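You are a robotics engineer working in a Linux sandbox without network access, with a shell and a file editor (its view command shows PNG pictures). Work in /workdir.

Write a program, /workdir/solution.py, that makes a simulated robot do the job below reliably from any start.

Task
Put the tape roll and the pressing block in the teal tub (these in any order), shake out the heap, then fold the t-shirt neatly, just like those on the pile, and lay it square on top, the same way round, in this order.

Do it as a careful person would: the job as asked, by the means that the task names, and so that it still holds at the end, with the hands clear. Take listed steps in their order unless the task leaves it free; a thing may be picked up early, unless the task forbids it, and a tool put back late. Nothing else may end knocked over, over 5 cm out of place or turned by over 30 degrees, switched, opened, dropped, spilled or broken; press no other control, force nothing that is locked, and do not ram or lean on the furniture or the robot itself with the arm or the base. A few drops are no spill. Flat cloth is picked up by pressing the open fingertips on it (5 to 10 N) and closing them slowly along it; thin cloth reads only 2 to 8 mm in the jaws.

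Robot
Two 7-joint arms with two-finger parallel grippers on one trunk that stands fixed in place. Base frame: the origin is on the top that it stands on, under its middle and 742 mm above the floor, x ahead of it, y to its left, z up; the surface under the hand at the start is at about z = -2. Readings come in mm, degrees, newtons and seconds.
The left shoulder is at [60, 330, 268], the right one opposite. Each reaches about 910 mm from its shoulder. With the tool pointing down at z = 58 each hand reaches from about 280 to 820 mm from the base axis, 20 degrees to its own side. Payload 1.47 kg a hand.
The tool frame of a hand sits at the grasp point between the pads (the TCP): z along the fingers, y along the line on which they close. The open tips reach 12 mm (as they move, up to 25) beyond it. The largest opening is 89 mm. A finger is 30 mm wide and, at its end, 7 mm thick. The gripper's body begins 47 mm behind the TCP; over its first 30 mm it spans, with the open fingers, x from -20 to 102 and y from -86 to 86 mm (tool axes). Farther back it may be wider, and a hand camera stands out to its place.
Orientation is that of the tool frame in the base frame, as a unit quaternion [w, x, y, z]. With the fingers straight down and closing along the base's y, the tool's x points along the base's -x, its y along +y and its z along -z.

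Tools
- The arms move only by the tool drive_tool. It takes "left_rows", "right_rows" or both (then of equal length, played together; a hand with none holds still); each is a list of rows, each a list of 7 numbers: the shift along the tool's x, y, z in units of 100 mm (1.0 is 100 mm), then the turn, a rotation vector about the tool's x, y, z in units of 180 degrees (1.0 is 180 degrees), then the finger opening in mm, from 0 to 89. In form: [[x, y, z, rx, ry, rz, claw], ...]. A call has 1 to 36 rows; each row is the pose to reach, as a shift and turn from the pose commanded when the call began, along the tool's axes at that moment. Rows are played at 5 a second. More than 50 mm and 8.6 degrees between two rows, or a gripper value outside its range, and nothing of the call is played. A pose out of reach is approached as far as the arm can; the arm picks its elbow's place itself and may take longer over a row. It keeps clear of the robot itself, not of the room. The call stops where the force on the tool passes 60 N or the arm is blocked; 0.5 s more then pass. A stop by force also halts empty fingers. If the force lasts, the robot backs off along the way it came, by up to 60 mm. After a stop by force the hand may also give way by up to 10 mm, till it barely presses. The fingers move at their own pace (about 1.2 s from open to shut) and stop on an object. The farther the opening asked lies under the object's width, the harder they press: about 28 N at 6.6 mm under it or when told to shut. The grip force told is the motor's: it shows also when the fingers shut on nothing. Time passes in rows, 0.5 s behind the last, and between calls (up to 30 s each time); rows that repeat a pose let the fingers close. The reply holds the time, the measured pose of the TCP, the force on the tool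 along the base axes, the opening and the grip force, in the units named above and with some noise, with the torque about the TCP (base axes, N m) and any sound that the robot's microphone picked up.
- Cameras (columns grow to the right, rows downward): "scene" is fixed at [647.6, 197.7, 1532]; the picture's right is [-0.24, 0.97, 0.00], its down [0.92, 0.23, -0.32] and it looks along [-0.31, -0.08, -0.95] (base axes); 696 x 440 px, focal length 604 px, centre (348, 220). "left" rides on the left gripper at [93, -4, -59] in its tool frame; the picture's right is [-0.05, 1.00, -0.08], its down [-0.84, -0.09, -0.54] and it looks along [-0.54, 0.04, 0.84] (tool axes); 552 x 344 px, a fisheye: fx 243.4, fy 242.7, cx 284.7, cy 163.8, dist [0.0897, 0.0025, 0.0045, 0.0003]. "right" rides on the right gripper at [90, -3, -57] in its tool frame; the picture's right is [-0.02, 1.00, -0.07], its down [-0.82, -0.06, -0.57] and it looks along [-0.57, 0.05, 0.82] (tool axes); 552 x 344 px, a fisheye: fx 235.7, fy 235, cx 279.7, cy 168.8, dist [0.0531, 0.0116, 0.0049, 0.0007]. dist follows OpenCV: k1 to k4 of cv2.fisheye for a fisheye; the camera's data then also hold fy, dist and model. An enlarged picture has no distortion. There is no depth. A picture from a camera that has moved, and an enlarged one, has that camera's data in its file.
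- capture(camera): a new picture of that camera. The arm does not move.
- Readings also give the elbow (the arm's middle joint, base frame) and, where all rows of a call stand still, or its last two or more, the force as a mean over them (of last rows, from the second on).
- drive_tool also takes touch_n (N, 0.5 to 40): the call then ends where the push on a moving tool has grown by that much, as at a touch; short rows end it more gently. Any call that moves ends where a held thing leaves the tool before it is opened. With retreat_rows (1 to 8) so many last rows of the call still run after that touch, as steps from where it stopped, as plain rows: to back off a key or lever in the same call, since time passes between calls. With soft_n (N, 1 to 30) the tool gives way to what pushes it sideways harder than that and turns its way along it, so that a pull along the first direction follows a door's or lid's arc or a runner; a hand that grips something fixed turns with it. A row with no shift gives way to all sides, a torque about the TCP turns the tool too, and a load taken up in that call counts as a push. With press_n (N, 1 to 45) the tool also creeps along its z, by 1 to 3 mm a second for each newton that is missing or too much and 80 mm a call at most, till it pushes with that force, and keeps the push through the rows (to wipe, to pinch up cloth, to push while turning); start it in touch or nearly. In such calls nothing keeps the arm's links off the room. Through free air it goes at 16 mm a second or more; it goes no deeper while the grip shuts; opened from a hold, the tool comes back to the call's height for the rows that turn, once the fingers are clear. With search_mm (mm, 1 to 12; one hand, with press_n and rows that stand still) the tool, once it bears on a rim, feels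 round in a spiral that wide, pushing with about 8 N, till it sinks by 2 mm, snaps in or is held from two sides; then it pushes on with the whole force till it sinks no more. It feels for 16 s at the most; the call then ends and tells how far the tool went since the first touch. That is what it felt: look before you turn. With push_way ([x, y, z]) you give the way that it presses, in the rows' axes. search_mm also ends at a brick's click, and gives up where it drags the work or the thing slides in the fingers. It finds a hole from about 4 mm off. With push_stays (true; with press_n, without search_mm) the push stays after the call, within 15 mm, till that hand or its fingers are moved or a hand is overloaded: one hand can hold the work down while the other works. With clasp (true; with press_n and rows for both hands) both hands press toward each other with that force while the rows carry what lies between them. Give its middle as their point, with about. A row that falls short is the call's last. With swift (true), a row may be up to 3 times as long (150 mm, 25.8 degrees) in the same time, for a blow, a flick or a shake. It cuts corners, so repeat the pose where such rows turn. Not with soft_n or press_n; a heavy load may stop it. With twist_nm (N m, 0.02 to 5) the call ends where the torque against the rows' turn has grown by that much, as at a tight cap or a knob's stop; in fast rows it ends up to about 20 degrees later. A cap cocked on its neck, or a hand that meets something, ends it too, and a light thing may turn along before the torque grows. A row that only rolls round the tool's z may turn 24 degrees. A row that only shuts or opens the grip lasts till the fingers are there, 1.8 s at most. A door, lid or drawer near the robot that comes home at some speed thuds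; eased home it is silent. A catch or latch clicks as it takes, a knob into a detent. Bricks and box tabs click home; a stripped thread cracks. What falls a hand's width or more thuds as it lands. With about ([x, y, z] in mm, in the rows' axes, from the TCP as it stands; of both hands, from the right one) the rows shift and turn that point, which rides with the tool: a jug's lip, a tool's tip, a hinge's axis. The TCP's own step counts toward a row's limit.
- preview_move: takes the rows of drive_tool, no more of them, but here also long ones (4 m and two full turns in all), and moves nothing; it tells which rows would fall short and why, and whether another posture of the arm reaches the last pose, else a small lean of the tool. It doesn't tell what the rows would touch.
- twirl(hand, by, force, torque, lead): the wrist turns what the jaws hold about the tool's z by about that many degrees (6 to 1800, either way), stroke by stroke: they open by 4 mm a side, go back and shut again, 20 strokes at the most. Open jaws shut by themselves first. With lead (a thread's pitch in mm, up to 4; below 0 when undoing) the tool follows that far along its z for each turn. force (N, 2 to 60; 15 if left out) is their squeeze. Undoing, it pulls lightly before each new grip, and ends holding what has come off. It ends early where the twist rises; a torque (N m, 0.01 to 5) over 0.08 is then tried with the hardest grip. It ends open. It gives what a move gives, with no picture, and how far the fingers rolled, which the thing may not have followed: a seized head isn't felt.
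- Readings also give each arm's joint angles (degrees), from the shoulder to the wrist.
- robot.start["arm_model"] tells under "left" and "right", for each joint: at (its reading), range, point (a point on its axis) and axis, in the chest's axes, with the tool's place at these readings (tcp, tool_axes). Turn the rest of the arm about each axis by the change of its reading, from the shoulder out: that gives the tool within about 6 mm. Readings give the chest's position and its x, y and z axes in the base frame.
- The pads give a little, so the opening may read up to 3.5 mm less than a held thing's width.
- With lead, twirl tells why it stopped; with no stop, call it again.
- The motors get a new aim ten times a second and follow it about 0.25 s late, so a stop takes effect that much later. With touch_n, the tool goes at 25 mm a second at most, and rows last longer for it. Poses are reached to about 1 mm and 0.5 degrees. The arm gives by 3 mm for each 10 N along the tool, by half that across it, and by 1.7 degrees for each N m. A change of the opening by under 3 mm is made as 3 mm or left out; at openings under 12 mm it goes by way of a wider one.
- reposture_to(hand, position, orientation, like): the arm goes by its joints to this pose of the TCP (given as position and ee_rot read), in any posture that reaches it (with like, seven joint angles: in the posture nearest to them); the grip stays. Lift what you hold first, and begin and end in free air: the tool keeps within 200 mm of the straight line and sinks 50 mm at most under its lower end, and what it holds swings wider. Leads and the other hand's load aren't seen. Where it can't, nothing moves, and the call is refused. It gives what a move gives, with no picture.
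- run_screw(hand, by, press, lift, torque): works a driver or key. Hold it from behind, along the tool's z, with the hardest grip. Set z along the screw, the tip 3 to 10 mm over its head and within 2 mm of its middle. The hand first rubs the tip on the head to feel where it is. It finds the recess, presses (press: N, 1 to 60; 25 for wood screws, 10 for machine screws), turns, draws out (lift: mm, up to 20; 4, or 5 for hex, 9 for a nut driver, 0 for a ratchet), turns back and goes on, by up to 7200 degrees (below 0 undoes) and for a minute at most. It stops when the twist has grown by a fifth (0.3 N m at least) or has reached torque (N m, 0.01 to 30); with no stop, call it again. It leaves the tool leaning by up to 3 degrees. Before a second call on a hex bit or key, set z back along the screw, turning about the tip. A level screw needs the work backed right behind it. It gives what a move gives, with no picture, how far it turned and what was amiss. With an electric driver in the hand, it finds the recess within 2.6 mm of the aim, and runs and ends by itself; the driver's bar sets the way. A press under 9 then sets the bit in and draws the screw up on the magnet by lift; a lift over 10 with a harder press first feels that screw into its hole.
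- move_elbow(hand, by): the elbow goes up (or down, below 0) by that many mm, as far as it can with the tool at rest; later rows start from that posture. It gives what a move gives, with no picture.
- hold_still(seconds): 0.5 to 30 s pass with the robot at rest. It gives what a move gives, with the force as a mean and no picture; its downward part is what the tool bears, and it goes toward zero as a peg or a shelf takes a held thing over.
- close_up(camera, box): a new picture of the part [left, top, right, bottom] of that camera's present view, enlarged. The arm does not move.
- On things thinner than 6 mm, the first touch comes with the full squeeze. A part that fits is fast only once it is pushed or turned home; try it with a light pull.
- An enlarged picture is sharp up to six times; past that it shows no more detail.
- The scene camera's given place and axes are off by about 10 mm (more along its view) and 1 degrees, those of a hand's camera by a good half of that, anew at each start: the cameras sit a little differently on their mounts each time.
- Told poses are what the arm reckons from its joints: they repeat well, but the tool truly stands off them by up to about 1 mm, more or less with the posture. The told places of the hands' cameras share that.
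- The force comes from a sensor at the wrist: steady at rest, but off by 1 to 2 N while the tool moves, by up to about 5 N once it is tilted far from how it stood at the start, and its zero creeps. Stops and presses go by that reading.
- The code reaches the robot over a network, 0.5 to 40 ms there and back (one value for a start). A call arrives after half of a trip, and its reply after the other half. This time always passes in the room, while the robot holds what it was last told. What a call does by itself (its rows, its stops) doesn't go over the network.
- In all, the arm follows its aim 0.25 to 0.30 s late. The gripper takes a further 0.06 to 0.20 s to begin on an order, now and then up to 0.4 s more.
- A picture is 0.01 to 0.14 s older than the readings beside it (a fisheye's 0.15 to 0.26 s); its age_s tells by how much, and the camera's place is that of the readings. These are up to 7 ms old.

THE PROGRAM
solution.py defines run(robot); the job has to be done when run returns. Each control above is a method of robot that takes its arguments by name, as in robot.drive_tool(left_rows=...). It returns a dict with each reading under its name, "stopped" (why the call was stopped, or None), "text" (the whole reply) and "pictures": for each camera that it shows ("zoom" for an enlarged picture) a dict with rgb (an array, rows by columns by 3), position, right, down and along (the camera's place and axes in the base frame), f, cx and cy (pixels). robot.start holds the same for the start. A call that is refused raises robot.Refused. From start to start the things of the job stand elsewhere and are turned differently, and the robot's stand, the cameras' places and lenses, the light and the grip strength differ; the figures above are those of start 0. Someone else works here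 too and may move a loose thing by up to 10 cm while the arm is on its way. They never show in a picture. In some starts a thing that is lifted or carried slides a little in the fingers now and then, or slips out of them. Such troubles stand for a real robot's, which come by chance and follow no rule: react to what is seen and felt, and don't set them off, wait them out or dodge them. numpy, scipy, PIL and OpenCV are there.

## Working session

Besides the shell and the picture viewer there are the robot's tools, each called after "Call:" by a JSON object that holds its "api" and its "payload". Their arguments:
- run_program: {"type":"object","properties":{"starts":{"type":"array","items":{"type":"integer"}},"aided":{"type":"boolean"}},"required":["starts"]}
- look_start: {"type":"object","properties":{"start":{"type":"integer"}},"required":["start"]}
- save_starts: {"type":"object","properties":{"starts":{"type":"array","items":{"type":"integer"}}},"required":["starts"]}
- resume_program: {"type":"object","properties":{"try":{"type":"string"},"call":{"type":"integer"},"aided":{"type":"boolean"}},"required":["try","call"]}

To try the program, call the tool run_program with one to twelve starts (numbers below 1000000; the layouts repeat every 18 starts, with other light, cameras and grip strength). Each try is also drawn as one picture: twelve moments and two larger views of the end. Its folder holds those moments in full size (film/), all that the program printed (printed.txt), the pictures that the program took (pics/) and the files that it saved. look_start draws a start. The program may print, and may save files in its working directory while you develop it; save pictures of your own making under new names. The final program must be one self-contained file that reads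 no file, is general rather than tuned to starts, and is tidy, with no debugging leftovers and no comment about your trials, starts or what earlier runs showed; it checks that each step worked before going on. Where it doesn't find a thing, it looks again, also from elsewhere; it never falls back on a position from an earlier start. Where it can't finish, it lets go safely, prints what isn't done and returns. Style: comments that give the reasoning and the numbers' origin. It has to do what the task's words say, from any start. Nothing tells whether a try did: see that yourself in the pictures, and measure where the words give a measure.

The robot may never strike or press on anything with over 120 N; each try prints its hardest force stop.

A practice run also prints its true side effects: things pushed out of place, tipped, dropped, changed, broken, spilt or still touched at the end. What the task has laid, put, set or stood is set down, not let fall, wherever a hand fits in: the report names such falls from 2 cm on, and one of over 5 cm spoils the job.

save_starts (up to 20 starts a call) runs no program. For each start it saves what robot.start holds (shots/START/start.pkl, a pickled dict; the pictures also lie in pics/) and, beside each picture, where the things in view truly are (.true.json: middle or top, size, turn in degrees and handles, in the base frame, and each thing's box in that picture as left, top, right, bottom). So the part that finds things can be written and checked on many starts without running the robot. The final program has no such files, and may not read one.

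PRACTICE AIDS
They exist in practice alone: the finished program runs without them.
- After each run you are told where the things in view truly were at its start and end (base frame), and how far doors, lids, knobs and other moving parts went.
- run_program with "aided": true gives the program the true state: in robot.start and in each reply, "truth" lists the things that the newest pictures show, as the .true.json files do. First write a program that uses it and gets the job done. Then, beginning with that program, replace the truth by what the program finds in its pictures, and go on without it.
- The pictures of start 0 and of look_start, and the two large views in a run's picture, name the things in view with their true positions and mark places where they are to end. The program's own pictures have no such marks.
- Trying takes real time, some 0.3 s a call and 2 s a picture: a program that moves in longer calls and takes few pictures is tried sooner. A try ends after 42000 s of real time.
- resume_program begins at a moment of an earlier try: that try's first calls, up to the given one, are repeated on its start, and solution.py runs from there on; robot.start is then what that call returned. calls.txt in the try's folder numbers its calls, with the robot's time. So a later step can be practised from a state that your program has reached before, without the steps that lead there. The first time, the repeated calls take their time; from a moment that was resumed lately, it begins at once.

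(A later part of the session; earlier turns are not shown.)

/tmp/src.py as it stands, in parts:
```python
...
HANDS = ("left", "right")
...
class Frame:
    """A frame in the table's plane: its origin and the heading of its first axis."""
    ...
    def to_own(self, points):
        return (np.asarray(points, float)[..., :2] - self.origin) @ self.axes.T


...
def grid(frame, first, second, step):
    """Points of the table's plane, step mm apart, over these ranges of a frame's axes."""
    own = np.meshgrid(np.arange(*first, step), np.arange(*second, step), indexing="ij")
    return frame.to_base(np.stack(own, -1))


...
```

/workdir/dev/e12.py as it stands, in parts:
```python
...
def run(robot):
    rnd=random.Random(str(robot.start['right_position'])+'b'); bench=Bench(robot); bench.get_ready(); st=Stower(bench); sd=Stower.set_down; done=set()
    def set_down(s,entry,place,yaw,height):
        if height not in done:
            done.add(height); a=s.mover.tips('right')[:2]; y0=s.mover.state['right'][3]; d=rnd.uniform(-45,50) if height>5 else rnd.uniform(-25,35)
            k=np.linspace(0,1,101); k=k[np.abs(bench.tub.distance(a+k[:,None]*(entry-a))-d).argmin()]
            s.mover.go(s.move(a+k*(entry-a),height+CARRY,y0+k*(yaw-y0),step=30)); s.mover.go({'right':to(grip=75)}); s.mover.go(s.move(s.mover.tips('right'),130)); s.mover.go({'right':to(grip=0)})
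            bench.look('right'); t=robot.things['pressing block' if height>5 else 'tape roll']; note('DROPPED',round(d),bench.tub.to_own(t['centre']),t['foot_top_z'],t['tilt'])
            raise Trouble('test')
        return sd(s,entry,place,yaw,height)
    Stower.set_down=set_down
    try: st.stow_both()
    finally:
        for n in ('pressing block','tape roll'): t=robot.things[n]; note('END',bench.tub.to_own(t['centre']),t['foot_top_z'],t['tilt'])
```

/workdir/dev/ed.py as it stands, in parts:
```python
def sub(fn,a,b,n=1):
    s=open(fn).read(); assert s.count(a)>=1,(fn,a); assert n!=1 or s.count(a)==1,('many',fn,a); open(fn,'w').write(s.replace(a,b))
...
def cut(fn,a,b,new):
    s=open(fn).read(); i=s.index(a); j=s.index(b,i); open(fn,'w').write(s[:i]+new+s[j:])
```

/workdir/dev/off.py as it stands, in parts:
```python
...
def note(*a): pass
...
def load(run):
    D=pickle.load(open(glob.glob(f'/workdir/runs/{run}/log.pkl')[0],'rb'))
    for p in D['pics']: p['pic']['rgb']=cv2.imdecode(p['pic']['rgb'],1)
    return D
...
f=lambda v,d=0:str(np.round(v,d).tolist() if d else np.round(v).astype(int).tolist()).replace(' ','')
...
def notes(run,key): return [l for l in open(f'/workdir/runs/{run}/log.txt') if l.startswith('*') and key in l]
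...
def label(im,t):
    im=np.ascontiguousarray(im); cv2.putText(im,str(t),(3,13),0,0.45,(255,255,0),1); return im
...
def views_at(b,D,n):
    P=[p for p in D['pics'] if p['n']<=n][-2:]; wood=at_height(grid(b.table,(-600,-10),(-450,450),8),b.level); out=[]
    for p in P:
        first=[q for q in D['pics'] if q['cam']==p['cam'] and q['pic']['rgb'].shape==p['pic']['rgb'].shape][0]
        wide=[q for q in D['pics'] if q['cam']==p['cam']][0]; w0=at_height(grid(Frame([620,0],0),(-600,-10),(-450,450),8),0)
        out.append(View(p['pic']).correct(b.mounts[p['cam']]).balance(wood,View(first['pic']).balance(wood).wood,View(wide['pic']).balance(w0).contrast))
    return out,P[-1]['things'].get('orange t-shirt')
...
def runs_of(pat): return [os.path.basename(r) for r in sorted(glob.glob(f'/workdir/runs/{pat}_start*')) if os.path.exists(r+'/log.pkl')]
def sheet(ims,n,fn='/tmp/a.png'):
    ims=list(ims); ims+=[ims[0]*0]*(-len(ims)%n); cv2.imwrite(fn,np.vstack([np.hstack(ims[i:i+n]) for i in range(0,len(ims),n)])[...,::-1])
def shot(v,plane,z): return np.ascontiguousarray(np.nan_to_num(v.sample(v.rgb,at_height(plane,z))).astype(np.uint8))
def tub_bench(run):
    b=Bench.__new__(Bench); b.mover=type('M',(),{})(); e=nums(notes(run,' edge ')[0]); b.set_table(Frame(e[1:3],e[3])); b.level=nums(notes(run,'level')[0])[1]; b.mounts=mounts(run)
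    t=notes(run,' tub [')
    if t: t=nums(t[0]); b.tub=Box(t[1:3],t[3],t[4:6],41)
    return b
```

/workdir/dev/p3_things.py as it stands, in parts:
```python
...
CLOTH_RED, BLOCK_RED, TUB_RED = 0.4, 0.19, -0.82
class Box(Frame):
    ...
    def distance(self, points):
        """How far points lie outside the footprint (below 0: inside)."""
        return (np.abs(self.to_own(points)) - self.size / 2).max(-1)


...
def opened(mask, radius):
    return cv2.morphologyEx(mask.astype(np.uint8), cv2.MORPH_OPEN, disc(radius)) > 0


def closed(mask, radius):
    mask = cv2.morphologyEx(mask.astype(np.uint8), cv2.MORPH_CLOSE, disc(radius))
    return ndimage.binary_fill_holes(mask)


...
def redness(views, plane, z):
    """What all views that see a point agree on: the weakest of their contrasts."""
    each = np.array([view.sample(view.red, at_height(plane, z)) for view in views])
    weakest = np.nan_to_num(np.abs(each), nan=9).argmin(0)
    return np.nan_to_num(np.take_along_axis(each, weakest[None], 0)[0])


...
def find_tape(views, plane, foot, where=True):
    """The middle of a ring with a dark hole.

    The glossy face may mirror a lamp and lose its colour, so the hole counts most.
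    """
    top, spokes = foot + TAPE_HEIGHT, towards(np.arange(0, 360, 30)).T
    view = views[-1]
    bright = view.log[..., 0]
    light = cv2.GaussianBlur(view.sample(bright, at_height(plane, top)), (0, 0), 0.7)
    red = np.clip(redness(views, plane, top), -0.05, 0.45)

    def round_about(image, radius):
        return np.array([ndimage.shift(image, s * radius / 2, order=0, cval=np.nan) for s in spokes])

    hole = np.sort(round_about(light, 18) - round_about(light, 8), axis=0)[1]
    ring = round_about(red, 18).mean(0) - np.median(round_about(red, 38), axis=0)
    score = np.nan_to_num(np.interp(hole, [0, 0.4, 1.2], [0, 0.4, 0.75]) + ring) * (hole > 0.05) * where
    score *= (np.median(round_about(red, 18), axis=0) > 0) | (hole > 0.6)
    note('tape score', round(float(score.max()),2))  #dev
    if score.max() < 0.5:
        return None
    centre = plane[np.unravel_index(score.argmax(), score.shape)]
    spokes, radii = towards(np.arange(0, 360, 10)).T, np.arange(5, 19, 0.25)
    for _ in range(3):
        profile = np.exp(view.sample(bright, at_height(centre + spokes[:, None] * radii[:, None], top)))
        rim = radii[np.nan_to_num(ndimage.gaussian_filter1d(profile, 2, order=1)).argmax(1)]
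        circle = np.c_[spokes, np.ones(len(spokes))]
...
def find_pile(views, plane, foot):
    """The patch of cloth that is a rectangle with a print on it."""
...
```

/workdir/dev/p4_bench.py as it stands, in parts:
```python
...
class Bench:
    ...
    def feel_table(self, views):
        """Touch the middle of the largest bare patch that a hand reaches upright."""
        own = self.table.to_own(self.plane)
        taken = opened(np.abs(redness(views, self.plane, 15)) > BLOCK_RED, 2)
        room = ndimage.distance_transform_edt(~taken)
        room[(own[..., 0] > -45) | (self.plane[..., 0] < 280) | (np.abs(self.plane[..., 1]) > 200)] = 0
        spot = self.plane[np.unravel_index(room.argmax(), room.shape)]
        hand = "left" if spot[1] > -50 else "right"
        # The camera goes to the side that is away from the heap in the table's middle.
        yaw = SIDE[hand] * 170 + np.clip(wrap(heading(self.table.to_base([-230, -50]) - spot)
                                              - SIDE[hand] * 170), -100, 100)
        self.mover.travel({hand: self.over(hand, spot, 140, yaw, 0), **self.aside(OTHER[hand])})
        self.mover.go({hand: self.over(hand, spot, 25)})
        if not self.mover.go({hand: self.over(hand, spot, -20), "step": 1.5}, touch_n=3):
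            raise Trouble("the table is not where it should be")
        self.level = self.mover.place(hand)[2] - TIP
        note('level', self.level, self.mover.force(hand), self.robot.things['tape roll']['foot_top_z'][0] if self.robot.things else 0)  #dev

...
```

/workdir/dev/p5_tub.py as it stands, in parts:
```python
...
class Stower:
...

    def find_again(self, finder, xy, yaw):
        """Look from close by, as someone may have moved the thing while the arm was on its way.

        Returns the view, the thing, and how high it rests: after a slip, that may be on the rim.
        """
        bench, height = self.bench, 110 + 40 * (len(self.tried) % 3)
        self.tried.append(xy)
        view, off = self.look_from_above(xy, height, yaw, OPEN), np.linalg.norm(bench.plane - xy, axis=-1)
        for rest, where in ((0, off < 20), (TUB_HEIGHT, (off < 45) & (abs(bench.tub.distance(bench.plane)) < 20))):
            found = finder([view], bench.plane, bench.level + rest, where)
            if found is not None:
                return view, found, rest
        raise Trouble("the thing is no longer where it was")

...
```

```bash
cd /workdir/dev; cat p7*.py p8*.py
```

```text
# ---------------------------------------------------------------- shaking out

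PATIENCE = 1900.0       # seconds; a round of shaking out, folding and stacking takes about 450


class Opener:
    """Turns the heap into a shirt that lies flat on its front."""

    def __init__(self, bench, handler):
        self.bench, self.mover, self.handler = bench, bench.mover, handler
        sides = (bench.table.to_own(bench.pile.corners(15))[:, 1].min(),
                 bench.table.to_own(bench.tub.corners())[:, 1].max())
        # On the front edge, halfway between the pile's board and the tub.
        self.gap = Frame(bench.table.to_base([0, np.mean(sides)]), bench.table.angle)
        self.gap_width = sides[0] - sides[1]
        self.place = self.choose_place()
        note('gap', self.gap.origin, np.array(sides), 'place', self.place.origin, self.place.angle)  #dev

    def choose_place(self):
        """Where the flat shirt, and the fingers that fold it, have most room."""
        bench, outline, best = self.bench, shirt_outline(), (-np.inf, None)
        body = np.clip(outline, [0, -HEM / 2], [LENGTH, HEM / 2])
        fingers = [[0, 160], [0, -160], [50, 160], [50, -160], [315, 190], [315, -190]]
        shoulders = np.array([arm.points[0][:2] for arm in self.mover.arms.values()])
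        for x, y, angle in product(range(110, 260, 10), range(-120, 60, 10), range(-16, 13, 4)):
            place = Frame([x, y], angle)
            cloth, trunk, spots = (place.to_base(points) for points in (outline, body, fingers))
            room = [5 - bench.table.to_own(cloth)[:, 0].max(), -place.to_own([0, 0])[0] - 115,
                    np.linalg.norm(spots[:, None] - shoulders, axis=2).min() - 155]
            for box, air in ((bench.board, 0), (bench.tub, 15)):
                room += [box.distance(trunk).min() - air, box.distance(spots).min() - air - 10,
                         box.distance(cloth).min() / 2 + 10]
            score = -np.exp(-np.array(room) / 15).sum() - 0.03 * abs(angle)
            if score > best[0]:
                best = (score, place)
        return best[1]

    def pick_up(self, cloth):
        """Pinch what sticks out of the heap most; there it is only a few layers thick."""
        bench, points, choices = self.bench, cloth.points, []
        room = np.minimum.reduce([bench.pile.distance(points) - 55, bench.tub.distance(points) - 45,
                                  points[:, 0] - 150, -bench.table.to_own(points)[:, 0] - 15])
        scores = np.linalg.norm(points - points.mean(0), axis=1) + 2 * np.minimum(room, 0)
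        for rank in range(3):
            spot = cloth.corner(scores)
            choices += [(25 * rank - 0.02 * SIDE[h] * spot[0][1], {h: spot}) for h in HANDS]
            scores = scores - 100 * (np.linalg.norm(points - spot[0], axis=1) < 60)
        self.handler.pinch(choices, HEAP)
        return next(iter(self.handler.yaw))

    def draw_onto_table(self, waypoint, watchers, nearest):
        """Draw the hands in, to x = nearest, and then up, until the shirt's far end lies on the table."""
        for _ in range(7):
            cloth = Cloth(self.bench, [self.bench.look(h) for h in watchers])
            overhang = self.gap.to_own(cloth.points)[:, 0].max() + 20
            if overhang < 0:
                return cloth
            back = np.clip(min(xy[0] for xy, _, _ in waypoint.values()) - nearest, 0, 15 + 1.5 * overhang)
            waypoint = {h: (xy - back * self.gap.axes[0], height + 15 + 1.5 * overhang - back, turn)
                        for h, (xy, height, turn) in waypoint.items()}
            self.handler.carry(waypoint)
        raise Trouble("the shirt still hangs over the table's edge")

    def take_lowest(self, holder, height):
        """Shake the shirt out from one hand; the other takes what hung lowest.

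        Drawn in over the table's edge, the shirt stays taut, with that point at its end.
        """
        bench, handler, picker, side = self.bench, self.handler, OTHER[holder], SIDE[holder]
        handler.yaw[holder] = side * 230
        middle = self.gap.to_base([-200, side * 20])
        handler.carry({holder: ((self.mover.tips(holder)[:2] + middle) / 2, 220, 0)}, {holder: (middle, 520, 0)})
        self.mover.take_posture(holder, self.mover.state[holder])
        handler.shake()
        inner = {holder: (self.gap.to_base([-290, 20 + side * 50]), height, 0)}
        handler.carry({holder: (self.gap.to_base([55, 0]), 420, 0)}, {holder: (self.gap.to_base([45, 0]), 220, 0)},
                      inner)
        self.mover.reach({picker: bench.over(picker, self.gap.to_base([-70, -side * 90]), 200, -side * 260, 55)})
        self.draw_onto_table(inner, [picker], 180)
        # As the holder comes down, the cloth lets it make room for the other hand.
        tips = self.mover.tips(holder)
        slack = 0.6 * (tips[2] - bench.level - 40)
        refuge = np.array([170, side * 110]) - tips[:2]
        handler.carry({holder: (tips[:2] + unit(refuge) * min(slack, np.linalg.norm(refuge)), 40, 0)})
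        cloth, apex = Cloth(bench, [bench.look(picker)]), tips[:2] - 400 * self.gap.axes[0]
        handler.pinch([(0, {picker: cloth.corner(np.linalg.norm(cloth.points - apex, axis=1))})], TAIL)

    def let_go(self, hand, goal):
        del self.handler.yaw[hand]
        self.mover.go({hand: to(grip=55)})
        goal[6] = 55
        self.mover.reach({hand: goal})

    def show_lower_edge(self):
        """Stretch and shake the shirt between both hands, and lay what hangs lowest on the table.

        Returns the cloth that lies there and the stretched span.
        """
        handler, gap = self.handler, self.gap
        handler.yaw = {h: SIDE[h] * 260 for h in HANDS}
        tips = {h: self.mover.tips(h) for h in HANDS}
        # The hands swing round each other, as they may stand one behind the other.
        halfway = Frame((tips["left"] + tips["right"]) / 2,
                        gap.angle + wrap(heading(tips["left"] - tips["right"]) - 90 - gap.angle) / 2)
        span = max(handler.span(), 260)
        handler.carry(abreast(halfway, 30, 260, span - 20), abreast(gap, -130, 370, span))
        span = handler.stretch()
        handler.shake()
        last = abreast(gap, -240, 160, min(span - 30, 410))
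        handler.carry(abreast(gap, 30, 340, span - 20), abreast(gap, 10, 260, span - 20), last, step=40)
        return self.draw_onto_table(last, HANDS, 240), span

    def shake_out(self, cloth):
        """From any heap to a shirt whose hem lies flat at the front.

        Two hand-overs to the lowest point end at a hem corner and the opposite
        sleeve.  Between them the free sleeve hangs lowest, nearer to the hem's
        hand, and once that hand has taken it, the hem hangs level.
        """
        bench, handler, gap = self.bench, self.handler, self.gap
        first = self.pick_up(cloth)
        self.take_lowest(first, 140)
        self.let_go(first, bench.aside(first)[first])
        self.take_lowest(OTHER[first], 250)
        hand = None
        for attempt in range(5):
            cloth, span = self.show_lower_edge()
            if cloth.hem() or attempt == 4:
                break
            ahead, across = gap.to_own(cloth.points).T
            if hand and span < DIAGONAL:    # or one hand would go to and fro between two corners
                ahead[SIDE[hand] * across > 0] -= 500
            tip = cloth.points[ahead.argmax()]
            hand = "left" if gap.to_own(tip)[1] > 0 else "right"
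            note('lowest', tip, gap.to_own(tip))  #dev
            handler.carry(abreast(gap, -270, self.mover.tips(hand)[2] - 70, 280))
            self.let_go(hand, bench.over(hand, tip + [0, SIDE[hand] * 70], 220))
            cloth = Cloth(bench, [bench.look(hand)])
            astray = np.maximum(np.linalg.norm(cloth.points - tip, axis=1) - 90, 0)
            handler.pinch([(0, {hand: cloth.corner(gap.to_own(cloth.points)[:, 0] - astray)})], TAIL)
        near = max(-330, 170 - gap.origin[0])
        handler.carry(abreast(gap, near + 20, 90, 270), abreast(gap, near, 35, min(270, self.gap_width - 90)), step=35)
        handler.release(-gap.axes[0])

    def take_hem(self, hem, frame, path):
        """Pinch both hem corners; returns the waypoints for a path (ahead, height) along a frame."""
        edge, length = hem
        # If the hem lies lengthways, the left hand takes its near end: turn_over counts on that.
        across = edge.axes[1] * np.sign(edge.axes[1] @ towards(self.gap.angle + 125))
        spots = {h: (edge.origin + SIDE[h] * (length / 2 - 16) * across, -edge.axes[0]) for h in HANDS}
        turn = wrap(frame.angle + 90 - heading(across))
        return self.handler.pinch([(0, spots)], EDGE, lambda held: [abreast(frame, *point, length - 28, turn) for point in path])

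    def lay_flat(self, hem):
        """Shake the shirt by its hem and draw it in over the table's edge, which smooths it."""
        edge = -self.bench.table.to_own(self.place.origin)[0] / (self.place.axes[0] @ self.gap.axes[0])
        out = min(edge, LENGTH + 30) + 65
        up, *down = self.take_hem(hem, self.place, [(280, 440), (out, 410), (out, 240), (out - 170, 120),
                                                    (EDGE.bite + 50, 60), (EDGE.bite, 8)])
        self.handler.carry(up)
        self.handler.shake()
        self.handler.carry(*down, step=38)
        self.handler.release(-self.place.axes[0], EDGE.bite)

    def turn_over(self, hem):
        """Lay the hem lengthways, so that the hands can swap corners: that turns the shirt over."""
        across = Frame(self.gap.to_base([-190, 0]), self.gap.angle - 90)
        end = max(-130, 70 - self.gap_width / 2)
        self.handler.carry(*self.take_hem(hem, across, [(30, 440), (end + 210, 400), (end + 150, 130),
                                                        (end + 50, 35), (end, 8)]), step=38)
        self.handler.release(-across.axes[0], EDGE.bite)

    def open_out(self):
        """Look and act until the shirt lies face down at its place; returns its frame."""
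        by_hem = 4      # steps by the hem since the last shaking out; so the heap is shaken first
        for _ in range(14):
            if self.mover.reading["time"] > PATIENCE:
                break
            try:
                cloth = self.bench.search(lambda views, *_: Cloth.seen(self.bench, views), "shirt", enlarged=True)
                hem, spread = cloth.hem(), cloth.spread()
                note('STAGE', by_hem, hem and (hem[0].origin.round(), round(hem[0].angle), round(hem[1])), bool(spread), cloth.shows_print)  #dev
                placed = spread and abs(wrap(spread.angle - self.place.angle)) < 15 \
                    and np.linalg.norm(spread.origin - self.place.origin) < 45
                by_hem += 1
                if placed and not cloth.shows_print:
                    return spread
                if hem is None or by_hem > 4:
                    by_hem = 0
                    self.shake_out(cloth)
                elif placed:
                    self.turn_over(hem)
                else:
                    self.lay_flat(hem)
            except MISHAPS as trouble:
                print("Trying again to open out the shirt:", trouble)
                note('TROUBLE', trouble)  #dev
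                self.put_down()
        raise Trouble("the shirt does not come to lie flat")

    def put_down(self):
        """Lower whatever cloth is still held onto the middle of the table, and let go."""
        handler, mover = self.handler, self.mover
        holding = [h for h in HANDS if mover.state[h][6] == 0 and mover.width(h) >= 1]
        handler.yaw = {h: mover.state[h][3] for h in holding[:1]}
        idle = [h for h in HANDS if h not in handler.yaw]
        mover.go({**{h: to(grip=min(mover.width(h) + 25, OPEN)) for h in idle}, "rows": 3})
        mover.go_home(idle)
        for hand in list(handler.yaw):
            mover.travel(self.bench.aside(OTHER[hand]))
            middle = self.gap.to_base([-200, 0])
            handler.yaw[hand] = mover.nearest_yaw(hand, middle, handler.yaw[hand])
            handler.carry({hand: (middle, 480, 0)}, {hand: (middle, 70, 0)})
            handler.release(self.gap.axes[0])


# ---------------------------------------------------------------- folding and stacking

# A fold's path as (way across, height), in radii: flatter than a half circle, so it doesn't pull.
ARC = ((0.6, 0.45), (0.0, 0.8), (-0.6, 0.5), (-1.0, 0.0))
SHOULDER = Pleat(40, 8, 3)      # deep enough to catch the turned-in side too
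PACKET = Pleat(50, 18, 5.4)     # both halves read 6 mm or more, the upper one alone under 5
STACKED = Pleat(40, 30, base=PILE_HEIGHT)
SHOULDER_END = LENGTH - 7       # the strip's length beside the collar
FOLDED = 20.0                   # the thickness of each shirt on the pile
NEAT_MM, STICKING_MM = 25.0, 15.0       # the task's measures
PLAIN_COLLAR = 0.28                     # see find_collar


class Folder:
    """Folds the sides onto the back and the collar onto the hem, and stacks the packet."""

    def __init__(self, bench, handler):
        self.bench, self.mover, self.handler = bench, bench.mover, handler

    def fold_side(self, cloth, frame, sign, heights):
        """Turn in one side, by the hem corner and the sleeve, and let go of them at these heights."""
        line = self.bench.pile.size[1] / 2
        outward, own = sign * frame.axes[1], frame.to_own(cloth.points) * [1, sign]
        corner = frame.to_base([22, np.median(cloth.extent(frame, 1, sign, [14, 22, 30]))])
        sleeve, choices = own[own[:, 0] > 240], []
        # If the tub or the pile is too near the cloth's edge, a pinch farther in does as well.
        for inward, low, hand in product(range(0, 90, 12), (0, 15), HANDS):
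            reach = sleeve[:, 1].max() - 3 - inward
            middle = np.median(sleeve[np.abs(sleeve[:, 1] - reach + EDGE.bite / 2) < 5, 0])
            choices.append((inward + 4 * low, {hand: (corner - low * outward, outward),
                                               OTHER[hand]: (frame.to_base([middle, sign * reach]), outward)}))

        def route(held):
            waypoints = [{} for _ in ARC]
            for hand, (along, out) in zip(held, frame.to_own(list(held.values())) * [1, sign]):
                for waypoint, (across, up) in zip(waypoints, ARC):
                    waypoint[hand] = (frame.to_base([along, sign * (line + across * (out - line))]),
                                      max(15 + up * (out - line), heights[int(along > 200)]), 0)
            return waypoints

        self.handler.carry(*self.handler.pinch(choices, EDGE, route), step=25)
        self.handler.release(-outward, EDGE.bite, rise=12)

    def fold_sides(self, frame):
        """Make a strip as wide as the pile; returns its frame."""
        before = Cloth(self.bench, self.bench.overview())
        self.fold_side(before, frame, 1, (15, 24))
        cloth = Cloth(self.bench, self.bench.overview())
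        frame, _ = cloth.squared(frame, cloth.side(frame, -1, 40, 210) - before.side(frame, -1, 40, 210))
        edge = cloth.extent(frame, 1, 1, [40, 200, 360])
        note('STAGE first', edge)  #dev
        if np.abs(edge - self.bench.pile.size[1] / 2).max() > 1.5 * NEAT_MM:
            raise Trouble("the first side has not folded in")
        # The second sleeve is let go higher, or the fingers would drag the shirt by the first.
        self.fold_side(cloth, frame, -1, (17, 36))
        return frame

    def see_strip(self, frame):
        """The strip's cloth, frame and width."""
        cloth = Cloth(self.bench, self.bench.overview(), 8)
        left, right = (cloth.side(frame, sign, 30, 330) for sign in (1, -1))
        frame, length = cloth.squared(frame, (left + right) / 2)
        widths = (left - right)[0] + (left - right)[1] * np.array([30, 330])
        note('STAGE strip', frame.origin, frame.angle, length, widths, left[2], right[2])  #dev
        if max(*np.abs(widths - self.bench.pile.size[1]), left[2], right[2]) > 1.5 * NEAT_MM:
            raise Trouble("the sides have not folded to a strip")
        return cloth, frame, widths.mean()

    def fold_across(self, frame):
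        """Take the shoulders over to the hem; returns the packet's heading."""
        cloth, frame, width = self.see_strip(frame)
        places = np.array([1, -1]) * (width / 2 - 17)
        overhang = self.bench.table.to_own(frame.to_base([[LENGTH, place] for place in places]))[:, 0].max()
        if overhang > 8:    # shoulders that droop over the table's edge can't be pinched
            self.handler.slide(frame, Frame(frame.to_base([-overhang - 15, 0]), frame.angle),
                               [[(LENGTH - overhang - 30, place) for place in places]])
            cloth, frame, _ = self.see_strip(frame)
        ends = cloth.extent(frame, 0, 1, places)
        rucked = max(SHOULDER_END - ends.mean(), 0) if overhang > 8 else 0
        note('ends', ends, overhang, rucked)  #dev
        line = (ends.mean() + rucked) / 2
        radii = ends + rucked - SHOULDER.bite - line

        def path(strip, points):
            return [{h: (strip.to_base([line + across * radius, place]), max(20 + up * radius, 30), 0)
                     for h, place, radius in zip(HANDS, places, radii)} for across, up in points]

        # First the strip is drawn away from the robot, where two hands have room side by side.
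        ahead = Frame(frame.to_base([np.clip(230 - frame.origin[0], 0, 200), 0]), frame.angle)
        spots = {h: (frame.to_base(spot), frame.axes[0]) for h, spot in zip(HANDS, zip(ends, places))}
        way = self.handler.pinch([(0, spots)], SHOULDER, lambda held: path(ahead, [(1.1, 0.1), *ARC]))
        self.handler.carry(*way[:3], step=25)
        lower = self.see_lower_half(ahead)
        self.handler.carry(*path(lower, ARC[2:]), step=25)
        self.handler.release(-lower.axes[0], 30, rise=5)    # a higher sweep leaves the collar standing
        return lower.angle

    def see_lower_half(self, expected):
        """The strip's frame as seen from the top of the fold; it lags and swerves when it is drawn."""
        self.mover.go(PAUSE)
        cloth = Cloth(self.bench, [self.bench.look(h) for h in HANDS], 6)
        frame, _ = cloth.squared(expected, np.mean([cloth.side(expected, sign, 35, 135) for sign in (1, -1)], axis=0))
        note('lower', expected.to_own(frame.origin), frame.angle - expected.angle, frame.origin)  #dev
        if np.linalg.norm(frame.origin - expected.origin) > 60:
            raise Trouble("the strip has not come along")
        return frame

    def see_packet(self, angle):
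        """The packet, with its first axis from the collar to the fold (about at this angle), and its flaws."""
        bench, views = self.bench, self.bench.overview()
        cloth = Cloth(bench, views, 15)
        box = box_round(cloth.points, 0)
        frame = Frame(box.origin, angle + wrap(box.angle - angle, 90))
        left, right = (cloth.side(frame, sign, -70, 70) for sign in (1, -1))
        frame, length = cloth.squared(frame, (left + right) / 2)
        packet = Box(frame.to_base([length / 2, 0]), frame.angle, (length, (left - right)[0]), 0)
        size = np.ptp(packet.to_own(cloth.points), axis=0)
        neck, plain = find_collar(views, packet, bench.level + FOLDED)
        note('STAGE packet', frame.origin, frame.angle, size, packet.distance(cloth.points).max(), neck, round(plain, 2) * 100, packet.size[::-1])  #dev
        # A fifth of each measure is kept in hand, for the pictures' error and for the stacking.
        return packet, faults({
            "its size differs from the pile's": np.abs(size - bench.pile.size).max() > 0.8 * NEAT_MM,
            "something sticks out": packet.distance(cloth.points).max() > STICKING_MM,
            "the collar does not lie flat": plain < PLAIN_COLLAR,
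            "the collar is off the middle": abs(neck[1]) > 0.8 * NEAT_MM})

    def carrying(self, packet):
        """The pinch that lifts the packet by its open end and lays it on the pile, fold first."""
        pile, (length, width) = self.bench.pile, packet.size
        corners = [(packet.to_base([-length / 2, sign * (width / 2 - 22)]), -packet.axes[0]) for sign in (1, -1)]
        choices = [(0, dict(zip(HANDS, pair))) for pair in (corners, corners[::-1])
                   if unit(pair[0][0] - pair[1][0])[1] > -0.65]

        def route(held):
            own = {h: packet.to_own(xy) for h, xy in held.items()}
            hanging = length / 2 - np.mean([along for along, _ in own.values()])
            lift = [{h: (packet.to_base(own[h] + [hanging * ahead, 0]), height, 0) for h in HANDS}
                    for ahead, height in ((0.25, 0.6 * hanging), (0.7, hanging + PILE_HEIGHT + 45))]
            return lift + [{h: (pile.to_base(own[h] + [hanging * ahead, 0]),
                                PILE_HEIGHT + 14 + hanging * up, wrap(pile.angle - packet.angle)) for h in HANDS}
                           for ahead, up in ((1.05, 1.2), (1.05, 1), (0.65, 0.8), (0.32, 0.5), (0.1, 0.2), (0, 0))]

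        return choices, PACKET, route, (0, 10, 20)

    def handy_place(self, packet):
        """Where the packet is best picked up: two arms side by side can't turn it by any angle."""
        ahead = min(360, self.bench.table.origin[0] - 150) - packet.origin[0]
        turns = np.linspace(0, wrap(self.bench.pile.angle - packet.angle), 6)
        places = [(50 + abs(turn) / 5, Box(packet.origin + [ahead, 0], packet.angle + turn, packet.size, 0))
                  for turn in turns]
        best = (np.inf, packet)
        for cost, place in [(0, packet), *places]:
            plan = cost < best[0] and self.handler.plan(*self.carrying(place))
            if plan and plan[0] + cost < best[0]:
                best = (plan[0] + cost, place)
        return best[1]

    def stack(self, packet):
        pile = self.bench.see_pile()
        for _ in range(3):
            place = self.handy_place(packet)
            if place is packet:
                break
            note('plan swivel', place.angle - packet.angle, place.origin - packet.origin)  #dev
            skew = 60 * np.clip((place.angle + packet.angle) / 80, -1, 1)      # keeps the hands side by side
            self.handler.slide(packet, place, [[(along, 66), (-along, -66)] for along in (skew, 60, -60)])
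            packet, _ = self.see_packet(place.angle)
            if self.handler.plan(*self.carrying(packet)):
                break
        way = self.handler.pinch(*self.carrying(packet))
        self.handler.carry(*way[:3], step=25)
        self.handler.carry(*way[3:], step=20)
        self.handler.release(-pile.axes[0], 22, rise=8)

    def thickness(self, views):
        """How much has been added to the pile, over its middle."""
        top = self.bench.level + PILE_HEIGHT
        return relief(views, grid(self.bench.pile, (-60, 60), (-55, 55), 1.0), top + np.arange(-10, 70, 2.0)) - top

    def stack_flaws(self):
        """What is wrong with the shirt on the pile."""
        bench, pile = self.bench, self.bench.pile
        views, top = bench.look_at_pile(), bench.level + PILE_HEIGHT
        plane = grid(pile, (-180, 180), (-170, 170), 2)
        parts = blobs(opened(redness(views, plane, top + 0.6 * FOLDED) > CLOTH_RED, 1))
        beyond, thickness = pile.distance(plane[parts[0]]).max(), self.thickness(views)
        neck, plain = find_collar(views, pile, top + FOLDED)
        note('STAGE stacked', beyond, neck, round(plain, 2) * 100, np.isfinite(thickness).mean() * 100, np.nanpercentile(thickness, [50, 90]))  #dev
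        return faults({
            "it is not on the pile": (thickness < FOLDED / 3).mean() > 0.5,
            "it is lumpy": (thickness > FOLDED + NEAT_MM).mean() > 0.2,
            "it reaches over the pile's edge": beyond > 0.9 * NEAT_MM,
            "the collar does not lie flat": plain < PLAIN_COLLAR,
            "the collar is not over the others": np.abs(neck + [pile.size[0] / 2 - 5, 0]).max() > NEAT_MM})

    def take_back(self):
        """If the shirt lies on the pile, pinch its upper layers and lift it off."""
        bench, pile = self.bench, self.bench.pile
        if Cloth.seen(bench, bench.overview()) is None \
                and (self.thickness(bench.look_at_pile()) < FOLDED / 3).mean() < 0.3:
            choices = [(0, {"left": (pile.origin + STACKED.bite / 2 * way, way)}) for way in pile.axes]
            self.handler.carry(*self.handler.pinch(choices, STACKED, lambda held: [{"left": (held["left"], 400, 0)}]))


def faults(tests):
    return "; ".join(what for what, failed in tests.items() if failed)
```

```bash
cd /workdir/dev; cat off.py | head -120; cat mk.sh pert.sh; ls /tmp/first.pkl
```

```text
import pickle,glob,os,time,sys
from geo import tile
for _f in sorted(glob.glob('/workdir/dev/p[0-9]_*.py')): exec(compile(open(_f).read(),_f,'exec'))
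def note(*a): pass
def snap(*a): pass
def load(run):
    D=pickle.load(open(glob.glob(f'/workdir/runs/{run}/log.pkl')[0],'rb'))
    for p in D['pics']: p['pic']['rgb']=cv2.imdecode(p['pic']['rgb'],1)
    return D
def top(v,z=0,x0=50,x1=650,y0=-500,y1=500,res=2.):
    X,Y=np.meshgrid(np.arange(x1,x0,-res),np.arange(y1,y0,-res),indexing='ij')
    return np.nan_to_num(v.sample(v.rgb,np.stack([X,Y,X*0+z],-1))).astype(np.uint8)
f=lambda v,d=0:str(np.round(v,d).tolist() if d else np.round(v).astype(int).tolist()).replace(' ','')
def fake_bench(D,k):
    L=pickle.load(open('/workdir/dev/layouts.pkl','rb')); k%=18
    b=Bench.__new__(Bench); b.mover=type('M',(),{})(); b.set_table(Frame(L[k][0],L[k][1])); T=L[k][2]; b.level=-3
    t=T['teal tub']; b.tub=Box(t['top'],wrap(t['yaw']+90,180),np.array(t['size'][::-1])+10,41)
    t=T['folded orange t-shirt']; c=np.array(t['corners']); b.pile=Box(t['centre'],{1:79,5:-73,10:-15}.get(k,heading(c[2]-c[3])-90),(222,192),46)
    return b
def vw(b,p): return View(p['pic']).balance(at_height(grid(b.table,(-600,-10),(-450,450),8),b.level))
def draw(im,pts,col,x1=650,y1=500,res=2.,closed=False):
    P=np.stack([(y1-np.asarray(pts)[...,1])/res,(x1-np.asarray(pts)[...,0])/res],-1).round().astype(np.int32); cv2.polylines(im,[P],closed,col,1)
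import re
def notes(run,key): return [l for l in open(f'/workdir/runs/{run}/log.txt') if l.startswith('*') and key in l]
def nums(l): return [float(x) for x in re.findall(r'-?\d+\.?\d*',l)]
def pic_at(D,n): return [p for p in D['pics'] if p['n']<=n][-1]
def label(im,t):
    im=np.ascontiguousarray(im); cv2.putText(im,str(t),(3,13),0,0.45,(255,255,0),1); return im
def both(D,n,z=0,x0=60,x1=620,y0=-270,y1=270,res=2.):
    P=[p for p in D['pics'] if p['n']<=n][-2:]; a,b=[top(View(p['pic']),z,x0,x1,y0,y1,res) for p in P]
    return np.where((a.sum(-1)>0)[...,None],a,b)
def mounts(run):
    v=np.array(nums(notes(run,'calib')[0])[-12:]).reshape(2,6)*[4,4,5,.01,.01,.01]; return dict(zip(HANDS,v))
def heat(h,lo,hi):
    im=cv2.applyColorMap(np.clip((np.nan_to_num(h)-lo)/(hi-lo)*255,0,255).astype(np.uint8),cv2.COLORMAP_JET)[...,::-1].copy(); im[np.isnan(h)]=0; return im
def real_bench(run):
    b=Bench.__new__(Bench); b.mover=type('M',(),{})(); e=nums(notes(run,' edge ')[0]); b.set_table(Frame(e[1:3],e[3])); b.level=nums(notes(run,'level')[0])[1]
    t=nums([l for l in notes(run,' tub [')][-1]); b.tub=Box(t[1:3],t[3],t[4:6],41); p=nums(notes(run,' pile [')[0]); b.pile=Box(p[1:3],p[3],p[4:6],46); b.mounts=mounts(run)
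    b.board=Box(b.pile.origin,b.pile.angle,b.pile.size+2*BOARD_RIM,0)
    return b
def views_at(b,D,n):
    P=[p for p in D['pics'] if p['n']<=n][-2:]; wood=at_height(grid(b.table,(-600,-10),(-450,450),8),b.level); out=[]
    for p in P:
        first=[q for q in D['pics'] if q['cam']==p['cam'] and q['pic']['rgb'].shape==p['pic']['rgb'].shape][0]
        wide=[q for q in D['pics'] if q['cam']==p['cam']][0]; w0=at_height(grid(Frame([620,0],0),(-600,-10),(-450,450),8),0)
        out.append(View(p['pic']).correct(b.mounts[p['cam']]).balance(wood,View(first['pic']).balance(wood).wood,View(wide['pic']).balance(w0).contrast))
    return out,P[-1]['things'].get('orange t-shirt')
def stage(run,k,D=None,i=0):
    st=notes(run,'STAGE'); L=[l for l in st if 'True False' in l][-1:] if k=='flat' else notes(run,'STAGE '+k)
    if len(L)<=i: return None
    D=D or load(run); b=real_bench(run); V,t=views_at(b,D,int(nums(L[i])[0])); return b,V,t,nums(L[i])
def runs_of(pat): return [os.path.basename(r) for r in sorted(glob.glob(f'/workdir/runs/{pat}_start*')) if os.path.exists(r+'/log.pkl')]
def sheet(ims,n,fn='/tmp/a.png'):
    ims=list(ims); ims+=[ims[0]*0]*(-len(ims)%n); cv2.imwrite(fn,np.vstack([np.hstack(ims[i:i+n]) for i in range(0,len(ims),n)])[...,::-1])
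def shot(v,plane,z): return np.ascontiguousarray(np.nan_to_num(v.sample(v.rgb,at_height(plane,z))).astype(np.uint8))
def tub_bench(run):
    b=Bench.__new__(Bench); b.mover=type('M',(),{})(); e=nums(notes(run,' edge ')[0]); b.set_table(Frame(e[1:3],e[3])); b.level=nums(notes(run,'level')[0])[1]; b.mounts=mounts(run)
    t=notes(run,' tub [')
    if t: t=nums(t[0]); b.tub=Box(t[1:3],t[3],t[4:6],41)
    return b
#!/bin/bash
cd /workdir/dev; ./build.sh ${E:-e11.py}; (timeout 560 python3 t_mock.py $1 > /tmp/o1 2>&1 & timeout 560 python3 t_mock.py $2 >/tmp/o2 2>&1; wait); cat /tmp/o1 /tmp/o2 | cut -c1-400
#!/bin/bash
cd /workdir/dev
for dp in "$@"; do echo "## $dp"; (DP=$dp SRC=/tmp/src.py python3 t_mock.py ${A:-0 1 2 3 4 5 6 7 8} > /tmp/p1 2>&1 & DP=$dp SRC=/tmp/src.py python3 t_mock.py ${B:-9 10 11 12 13 14 15 16 17} > /tmp/p2 2>&1; wait); cat /tmp/p1 /tmp/p2 | awk '/TROUBLE|PUT/{t=t" "substr($0,11,60)";";next} t{print $1,t;t=""}'; done
/tmp/first.pkl
```

```bash
cd /workdir/dev; cat > t_first2.py <<'E'
import off
from off import *
S=pickle.load(open('/tmp/first.pkl','rb')); N=[]; off.note=lambda *a:N.append(a); ims=[]
for s,d in S.items():
    b=tub_bench(d['run']); D=dict(pics=[dict(n=i,cam=HANDS[i%2],things={},pic={**p,'rgb':cv2.imdecode(p['rgb'],1)}) for i,p in enumerate(d['pics'])]); T=d['T']
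    V,_=views_at(b,D,1); Z,_=views_at(b,D,3); P=b.plane
    pile=find_pile(V,P,b.level); heap=opened(closed(redness(Z,P,b.level+20)>CLOTH_RED,2),18); w=(pile.distance(P)>20)*0.85**(2*heap)
    near=np.linalg.norm(P-T['tape roll']['centre'][:2],axis=-1)
    find_tape(Z,P,b.level,w*(near<12)); a=N[-1][1]; c=find_tape(Z,P,b.level,w*(near>45)); q=N[-1][1]
    if q>0.42 or a<0.6:
        print(s,a,q,None if c is None else f(b.table.to_own(c)),end=' | ')
        if c is not None: ims.append(label(shot(Z[1],grid(Frame(c,180),(-60,60),(-60,60),1),b.level+20),f'{s} {q}'))
sheet(ims,8)
E
python3 t_first2.py
```

```text
66 1.02 0.56 [-94,-375] | 65 1.05 0.68 [-491,-92] | 64 0.98 0.73 [-383,214] | 63 0.53 0.65 [-402,278] | 62 1.08 0.59 [-420,-464] | 61 0.8 0.52 [-54,-443] | 60 1.08 0.52 [-491,275] | 59 0.98 0.71 [-451,-504] | 57 1.08 0.49 None | 56 0.94 0.61 [-504,-264] | 40 0.94 0.74 [-291,-503] | 50 1.0 0.62 [-441,-436] | 49 1.02 0.67 [-466,-453] | 48 1.04 0.6 [-90,-376] | 46 0.9 0.5 None | 45 0.77 0.74 [-301,-437] | 44 1.09 0.63 [-92,-31] | 42 1.02 0.53 [-71,-463] | 41 1.18 0.76 [-525,-24] | 38 0.92 0.58 [-498,278] | 37 0.86 0.75 [-436,-501] | 36 1.06 0.52 [-530,-34] | 35 1.04 0.75 [-293,-493] | 34 0.9 0.62 [-57,-406] | 33 0.98 0.53 [-19,-311] | 32 0.88 0.67 [-488,-19] | 30 1.17 0.43 None | 29 1.09 0.74 [-58,-465] | 28 0.88 0.77 [-475,209] | 25 0.77 0.53 [-56,-445] | 23 0.96 0.73 [-519,-48] | 21 1.08 0.52 [-60,-447] | 19 1.14 0.59 [-301,-484] | 31 0.89 0.65 [-464,307] | 27 0.57 0.58 [-363,-506] | 26 1.04 0.6 [-90,-32] | 24 1.02 0.49 None | 22 0.87 0.64 [-430,-513] | 20 1.02 0.59 [-297,-499] | 
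```

View /tmp/a.png

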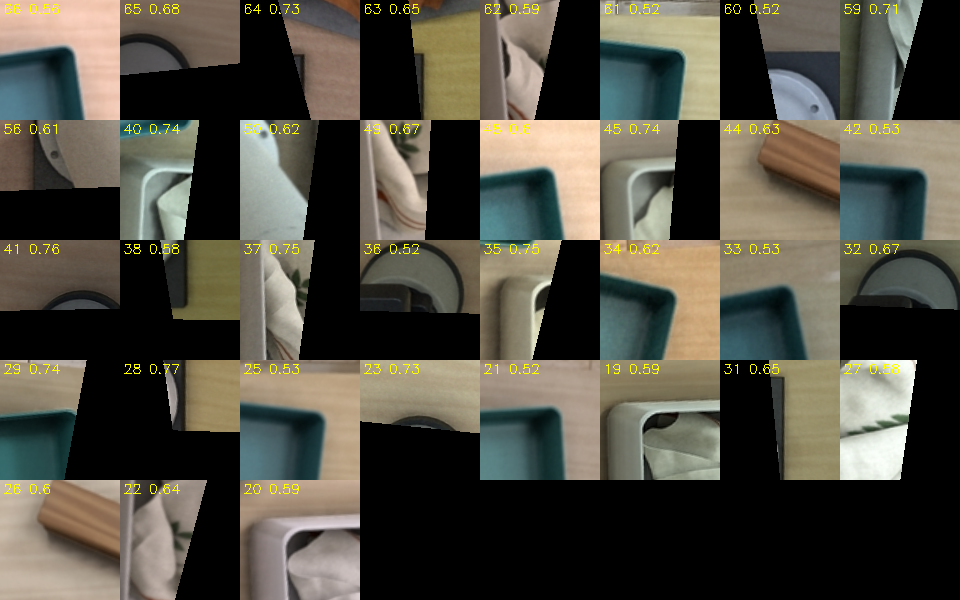

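```bash
cd /workdir/dev; python3 -c "
from off import *
S=pickle.load(open('/tmp/first.pkl','rb'))
A=np.array([tub_bench(d['run']).table.to_own(d['T']['tape roll']['centre']) for s,d in S.items()]); print(A.min(0),A.max(0))
A=np.array([d['T']['tape roll']['centre'] for s,d in S.items()]); print(A.min(0),A.max(0))
A=np.array([d['T']['pressing block']['centre'] for s,d in S.items()]); print(A.min(0),A.max(0))
"; grep -n -A22 "def find_tape" old/b017/p3_things.py | sed -n 6,24p
```

```text
[-136.65650612 -264.5950321 ] [ -53.04356646 -112.37632712]
[ 380. -260.    1.] [ 564. -121.   10.]
[ 390. -133.   11.] [534.  65.  19.]
141-    top, spokes = foot + TAPE_HEIGHT, towards(np.arange(0, 360, 30)).T
142-    view = views[-1]
143-    bright = view.log[..., 0]
144-    light = cv2.GaussianBlur(view.sample(bright, at_height(plane, top)), (0, 0), 0.7)
145-    red = np.clip(redness(views, plane, top), -0.05, 0.15)
146-
147-    def round_about(image, radius):
148-        return np.array([ndimage.shift(image, s * radius / 2, order=0, cval=np.nan) for s in spokes])
149-
150-    hole = np.sort(round_about(light, 18) - round_about(light, 8), axis=0)[1]
151-    ring = round_about(red, 18).mean(0) - np.median(round_about(red, 38), axis=0)
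152-    score = np.nan_to_num(np.minimum(hole, 0.4) + 3 * ring) * (hole > 0.05) * where
153-    score *= np.median(round_about(red, 18), axis=0) > 0
154-    note('tape score', round(float(score.max()),2))  #dev
155-    if score.max() < 0.5:
156-        return None
157-    centre = plane[np.unravel_index(score.argmax(), score.shape)]
158-    spokes, radii = towards(np.arange(0, 360, 10)).T, np.arange(5, 19, 0.25)
```

```bash
cd /workdir/dev; cat ed.py; python3 - <<'E'
from ed import *
sub('p3_things.py','''    hole = np.sort(round_about(light, 18) - round_about(light, 8), axis=0)[1]
''','''    # One spoke may fail in a blurred picture; a dark corner of something else fails on more.
    all_round, hole = np.sort(np.nan_to_num(round_about(light, 18) - round_about(light, 8)), axis=0)[:2]
''')
sub('p3_things.py','''    score = np.nan_to_num(np.interp(hole, [0, 0.4, 1.2], [0, 0.4, 0.75]) + ring) * (hole > 0.05) * where
    score *= (np.median(round_about(red, 18), axis=0) > 0) | (hole > 0.6)
''','''    score = np.nan_to_num(np.minimum(hole, 0.4) + np.interp(all_round, [0.3, 0.9], [0, 0.35]) + ring) * where
    score *= (hole > 0.05) & (np.median(round_about(red, 18), axis=0) > 0) | (all_round > 0.5)
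''')
E
python3 t_first2.py; ls t_*.py; sed -n 1,40p t_cont.py
```

```text
def sub(fn,a,b,n=1):
    s=open(fn).read(); assert s.count(a)>=1,(fn,a); assert n!=1 or s.count(a)==1,('many',fn,a); open(fn,'w').write(s.replace(a,b))
def between(fn,a,b,new):
    s=open(fn).read(); i=s.index(a); j=s.index(b,i+1) if b else len(s); open(fn,'w').write(s[:i]+new+s[j:])
def cut(fn,a,b,new):
    s=open(fn).read(); i=s.index(a); j=s.index(b,i); open(fn,'w').write(s[:i]+new+s[j:])
66 1.14 0.57 [-93,-374] | 63 0.6 0.59 [-301,-438] | 62 1.18 0.57 [-293,-456] | 61 0.87 0.58 [-53,-443] | 59 1.06 0.5 None | 56 1.03 0.5 [-358,-45] | 49 1.12 0.56 [-95,-8] | 48 1.13 0.55 [-90,-376] | 45 0.85 0.52 [-36,-328] | 44 1.2 0.62 [-92,-32] | 42 1.08 0.54 [-71,-463] | 41 1.21 0.5 None | 38 0.98 0.47 None | 37 0.94 0.55 [-34,-436] | 35 1.13 0.55 [-91,-32] | 32 0.91 0.53 [-50,-410] | 30 1.17 0.43 None | 25 0.83 0.55 [-57,-447] | 23 1.03 0.54 [-24,-437] | 21 1.18 0.52 [-61,-449] | 31 0.97 0.58 [-70,-410] | 27 0.67 0.58 [-299,-439] | 26 1.14 0.6 [-90,-32] | 24 1.11 0.55 [-77,-466] | 22 0.93 0.57 [-66,-454] | 20 1.07 0.66 [-297,-499] | t_cal.py
t_cont.py
t_edge.py
t_first.py
t_first2.py
t_mock.py
t_obj.py
t_place.py
import off
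from off import *
N=[]; off.note=lambda *a:N.append(a); R={True:[],False:[]}; C=[]; B=[]
for run in runs_of(sys.argv[1]):
    if not notes(run,' tub ['): continue
    D=load(run); b=tub_bench(run); st=Stower.__new__(Stower); st.bench=b
    for l in notes(run,' tub '):
        n=nums(l); 
        if 'check' in l:
            V,_=views_at(b,D,n[0]); b.look=lambda h:V[1]
            try: st.check_tub()
            except Trouble: print(run,'moved',n)
            C.append(N[-1][1:3]); continue
        if len(n)!=6: continue
        V,_=views_at(b,D,n[0]); b.tub=Box(n[1:3],n[3],n[4:6],41); st.see_tub=lambda y:V[1]; T=pic_at(D,n[0])['things']
        bl,tp=st.contents(); tin=b.tub.distance(np.array(T['tape roll']['centre']))<0; bin_=b.tub.distance(np.array(T['pressing block']['centre']))<-5
        if bin_: B.append([a[1] for a in N if a[0]=='block score'][-1])
        R[bool(tin)].append((N[-1][1]+[0])[0])
        if (tp is not None)!=tin or (bl is not None)!=bin_: print(run,n[0],'block',bl is not None,bin_,'tape',N[-1][1],tin)
print(sorted(R[True])[:12],len(R[True]),sorted(R[False])[-12:],len(R[False]),np.sort(C,0)[-5:,0],np.sort(C,0)[:5,1],np.sort(B)[:5])
```

```bash
cd /workdir/dev; sed -i 's/    bright = view.log\[..., 0\]$/    bright = view.log.max(-1)/' p3_things.py; python3 t_first2.py
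```

```text
66 1.14 0.54 [-92,-374] | 64 1.05 0.52 [-49,-414] | 63 0.6 0.59 [-301,-438] | 62 1.18 0.57 [-293,-456] | 61 0.87 0.53 [-54,-444] | 59 1.03 0.51 [-91,-44] | 56 1.03 0.5 [-358,-45] | 49 1.12 0.56 [-95,-8] | 48 1.13 0.48 None | 44 1.2 0.62 [-92,-32] | 41 1.21 0.5 None | 38 0.98 0.47 None | 37 0.94 0.46 None | 35 1.13 0.55 [-91,-32] | 34 0.98 0.52 [-58,-407] | 30 1.17 0.43 None | 23 1.03 0.54 [-91,-43] | 31 0.97 0.58 [-89,-4] | 27 0.67 0.58 [-299,-439] | 26 1.14 0.6 [-90,-32] | 20 1.07 0.66 [-297,-499] | 
```

View /tmp/a.png

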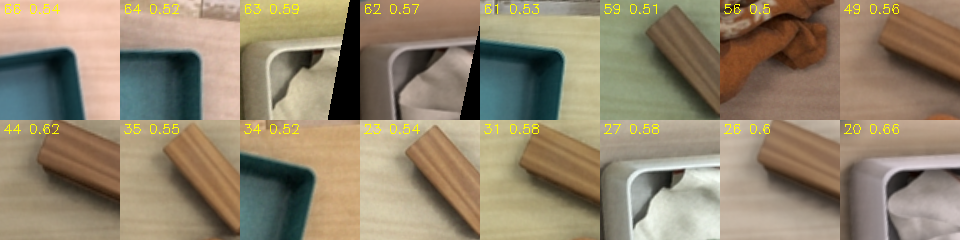

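```bash
cd /workdir/dev; python3 - <<'E'
from ed import *
cut('p3_things.py','    red = np.clip(redness(views, plane, top), -0.05, 0.45)',"    note('tape score'",'''    red = redness(views, plane, top)

    def round_about(image, radius):
        return np.array([ndimage.shift(image, s * radius / 2, order=0, cval=np.nan) for s in spokes])

    # One spoke may fail in a blurred picture; a dark corner of something else fails on more.
    all_round, hole = np.sort(np.nan_to_num(round_about(light, 18) - round_about(light, 8)), axis=0)[:2]
    face, ground = round_about(red.clip(-0.05, 0.45), 18), np.median(round_about(red, 38), axis=0)
    score = np.minimum(hole, 0.4) + np.interp(all_round, [0.3, 0.9], [0, 0.35]) + face.mean(0) - ground.clip(0, 0.45)
    likely = ((hole > 0.05) & (np.median(face, axis=0) > 0) | (all_round > 0.5)) & (ground > -BLOCK_RED)
    score = np.nan_to_num(score) * likely * where
''')
sub('p3_things.py','score.max() < 0.5:','score.max() < 0.55:')
E
python3 t_first2.py; cat > t_close.py <<'E'
import off
from off import *
N=[]; off.note=lambda *a:N.append(a); R=[]; ims=[]
for run in runs_of('017')+runs_of('018')+runs_of('019'):
    if not notes(run,'level'): continue
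    D=load(run); b=tub_bench(run)
    for p in D['pics']:
        if 'find_again' in p['where']:
            t=p['things']['tape roll']; pos=[c for c in D['calls'][:p['n']] if 'right_position' in c[3]][-1][3]['right_position']
            if np.linalg.norm(np.subtract(pos[:2],t['centre'][:2]))>30: continue
            V,_=views_at(b,D,p['n']); c=find_tape(V[1:],b.plane,b.level,np.linalg.norm(b.plane-t['centre'][:2],axis=-1)<20); e=99 if c is None else np.linalg.norm(c-t['centre'][:2])
            R.append((N[-1][1],e))
            if e>4: print(run,p['n'],N[-1][1],round(e),f(t['foot_top_z']),t['tilt']); ims.append(shot(V[1],grid(Frame(t['centre'],180),(-60,60),(-60,60),1),b.level+20))
print(len(R),np.sort(R,0)[:8,0]); sheet(ims,8)
E
python3 t_close.py
```

```text
66 1.12 0.49 None | 64 1.02 0.47 None | 63 0.6 0.55 None | 62 1.17 0.56 [-88,-29] | 61 0.86 0.48 None | 59 1.03 0.51 None | 56 1.02 0.5 None | 49 1.11 0.56 [-95,-8] | 48 1.12 0.48 None | 44 1.2 0.62 [-92,-32] | 41 1.18 0.5 None | 38 0.98 0.47 None | 37 0.91 0.46 None | 35 1.11 0.55 None | 34 0.95 0.47 None | 30 1.16 0.43 None | 23 1.01 0.54 None | 31 0.97 0.58 [-89,-4] | 26 1.14 0.6 [-90,-32] | 20 1.06 0.45 None | 018_start59 126 0.0 99 [43,62] 0
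65 [0.   0.75 0.75 0.76 0.76 0.76 0.76 0.76]
```

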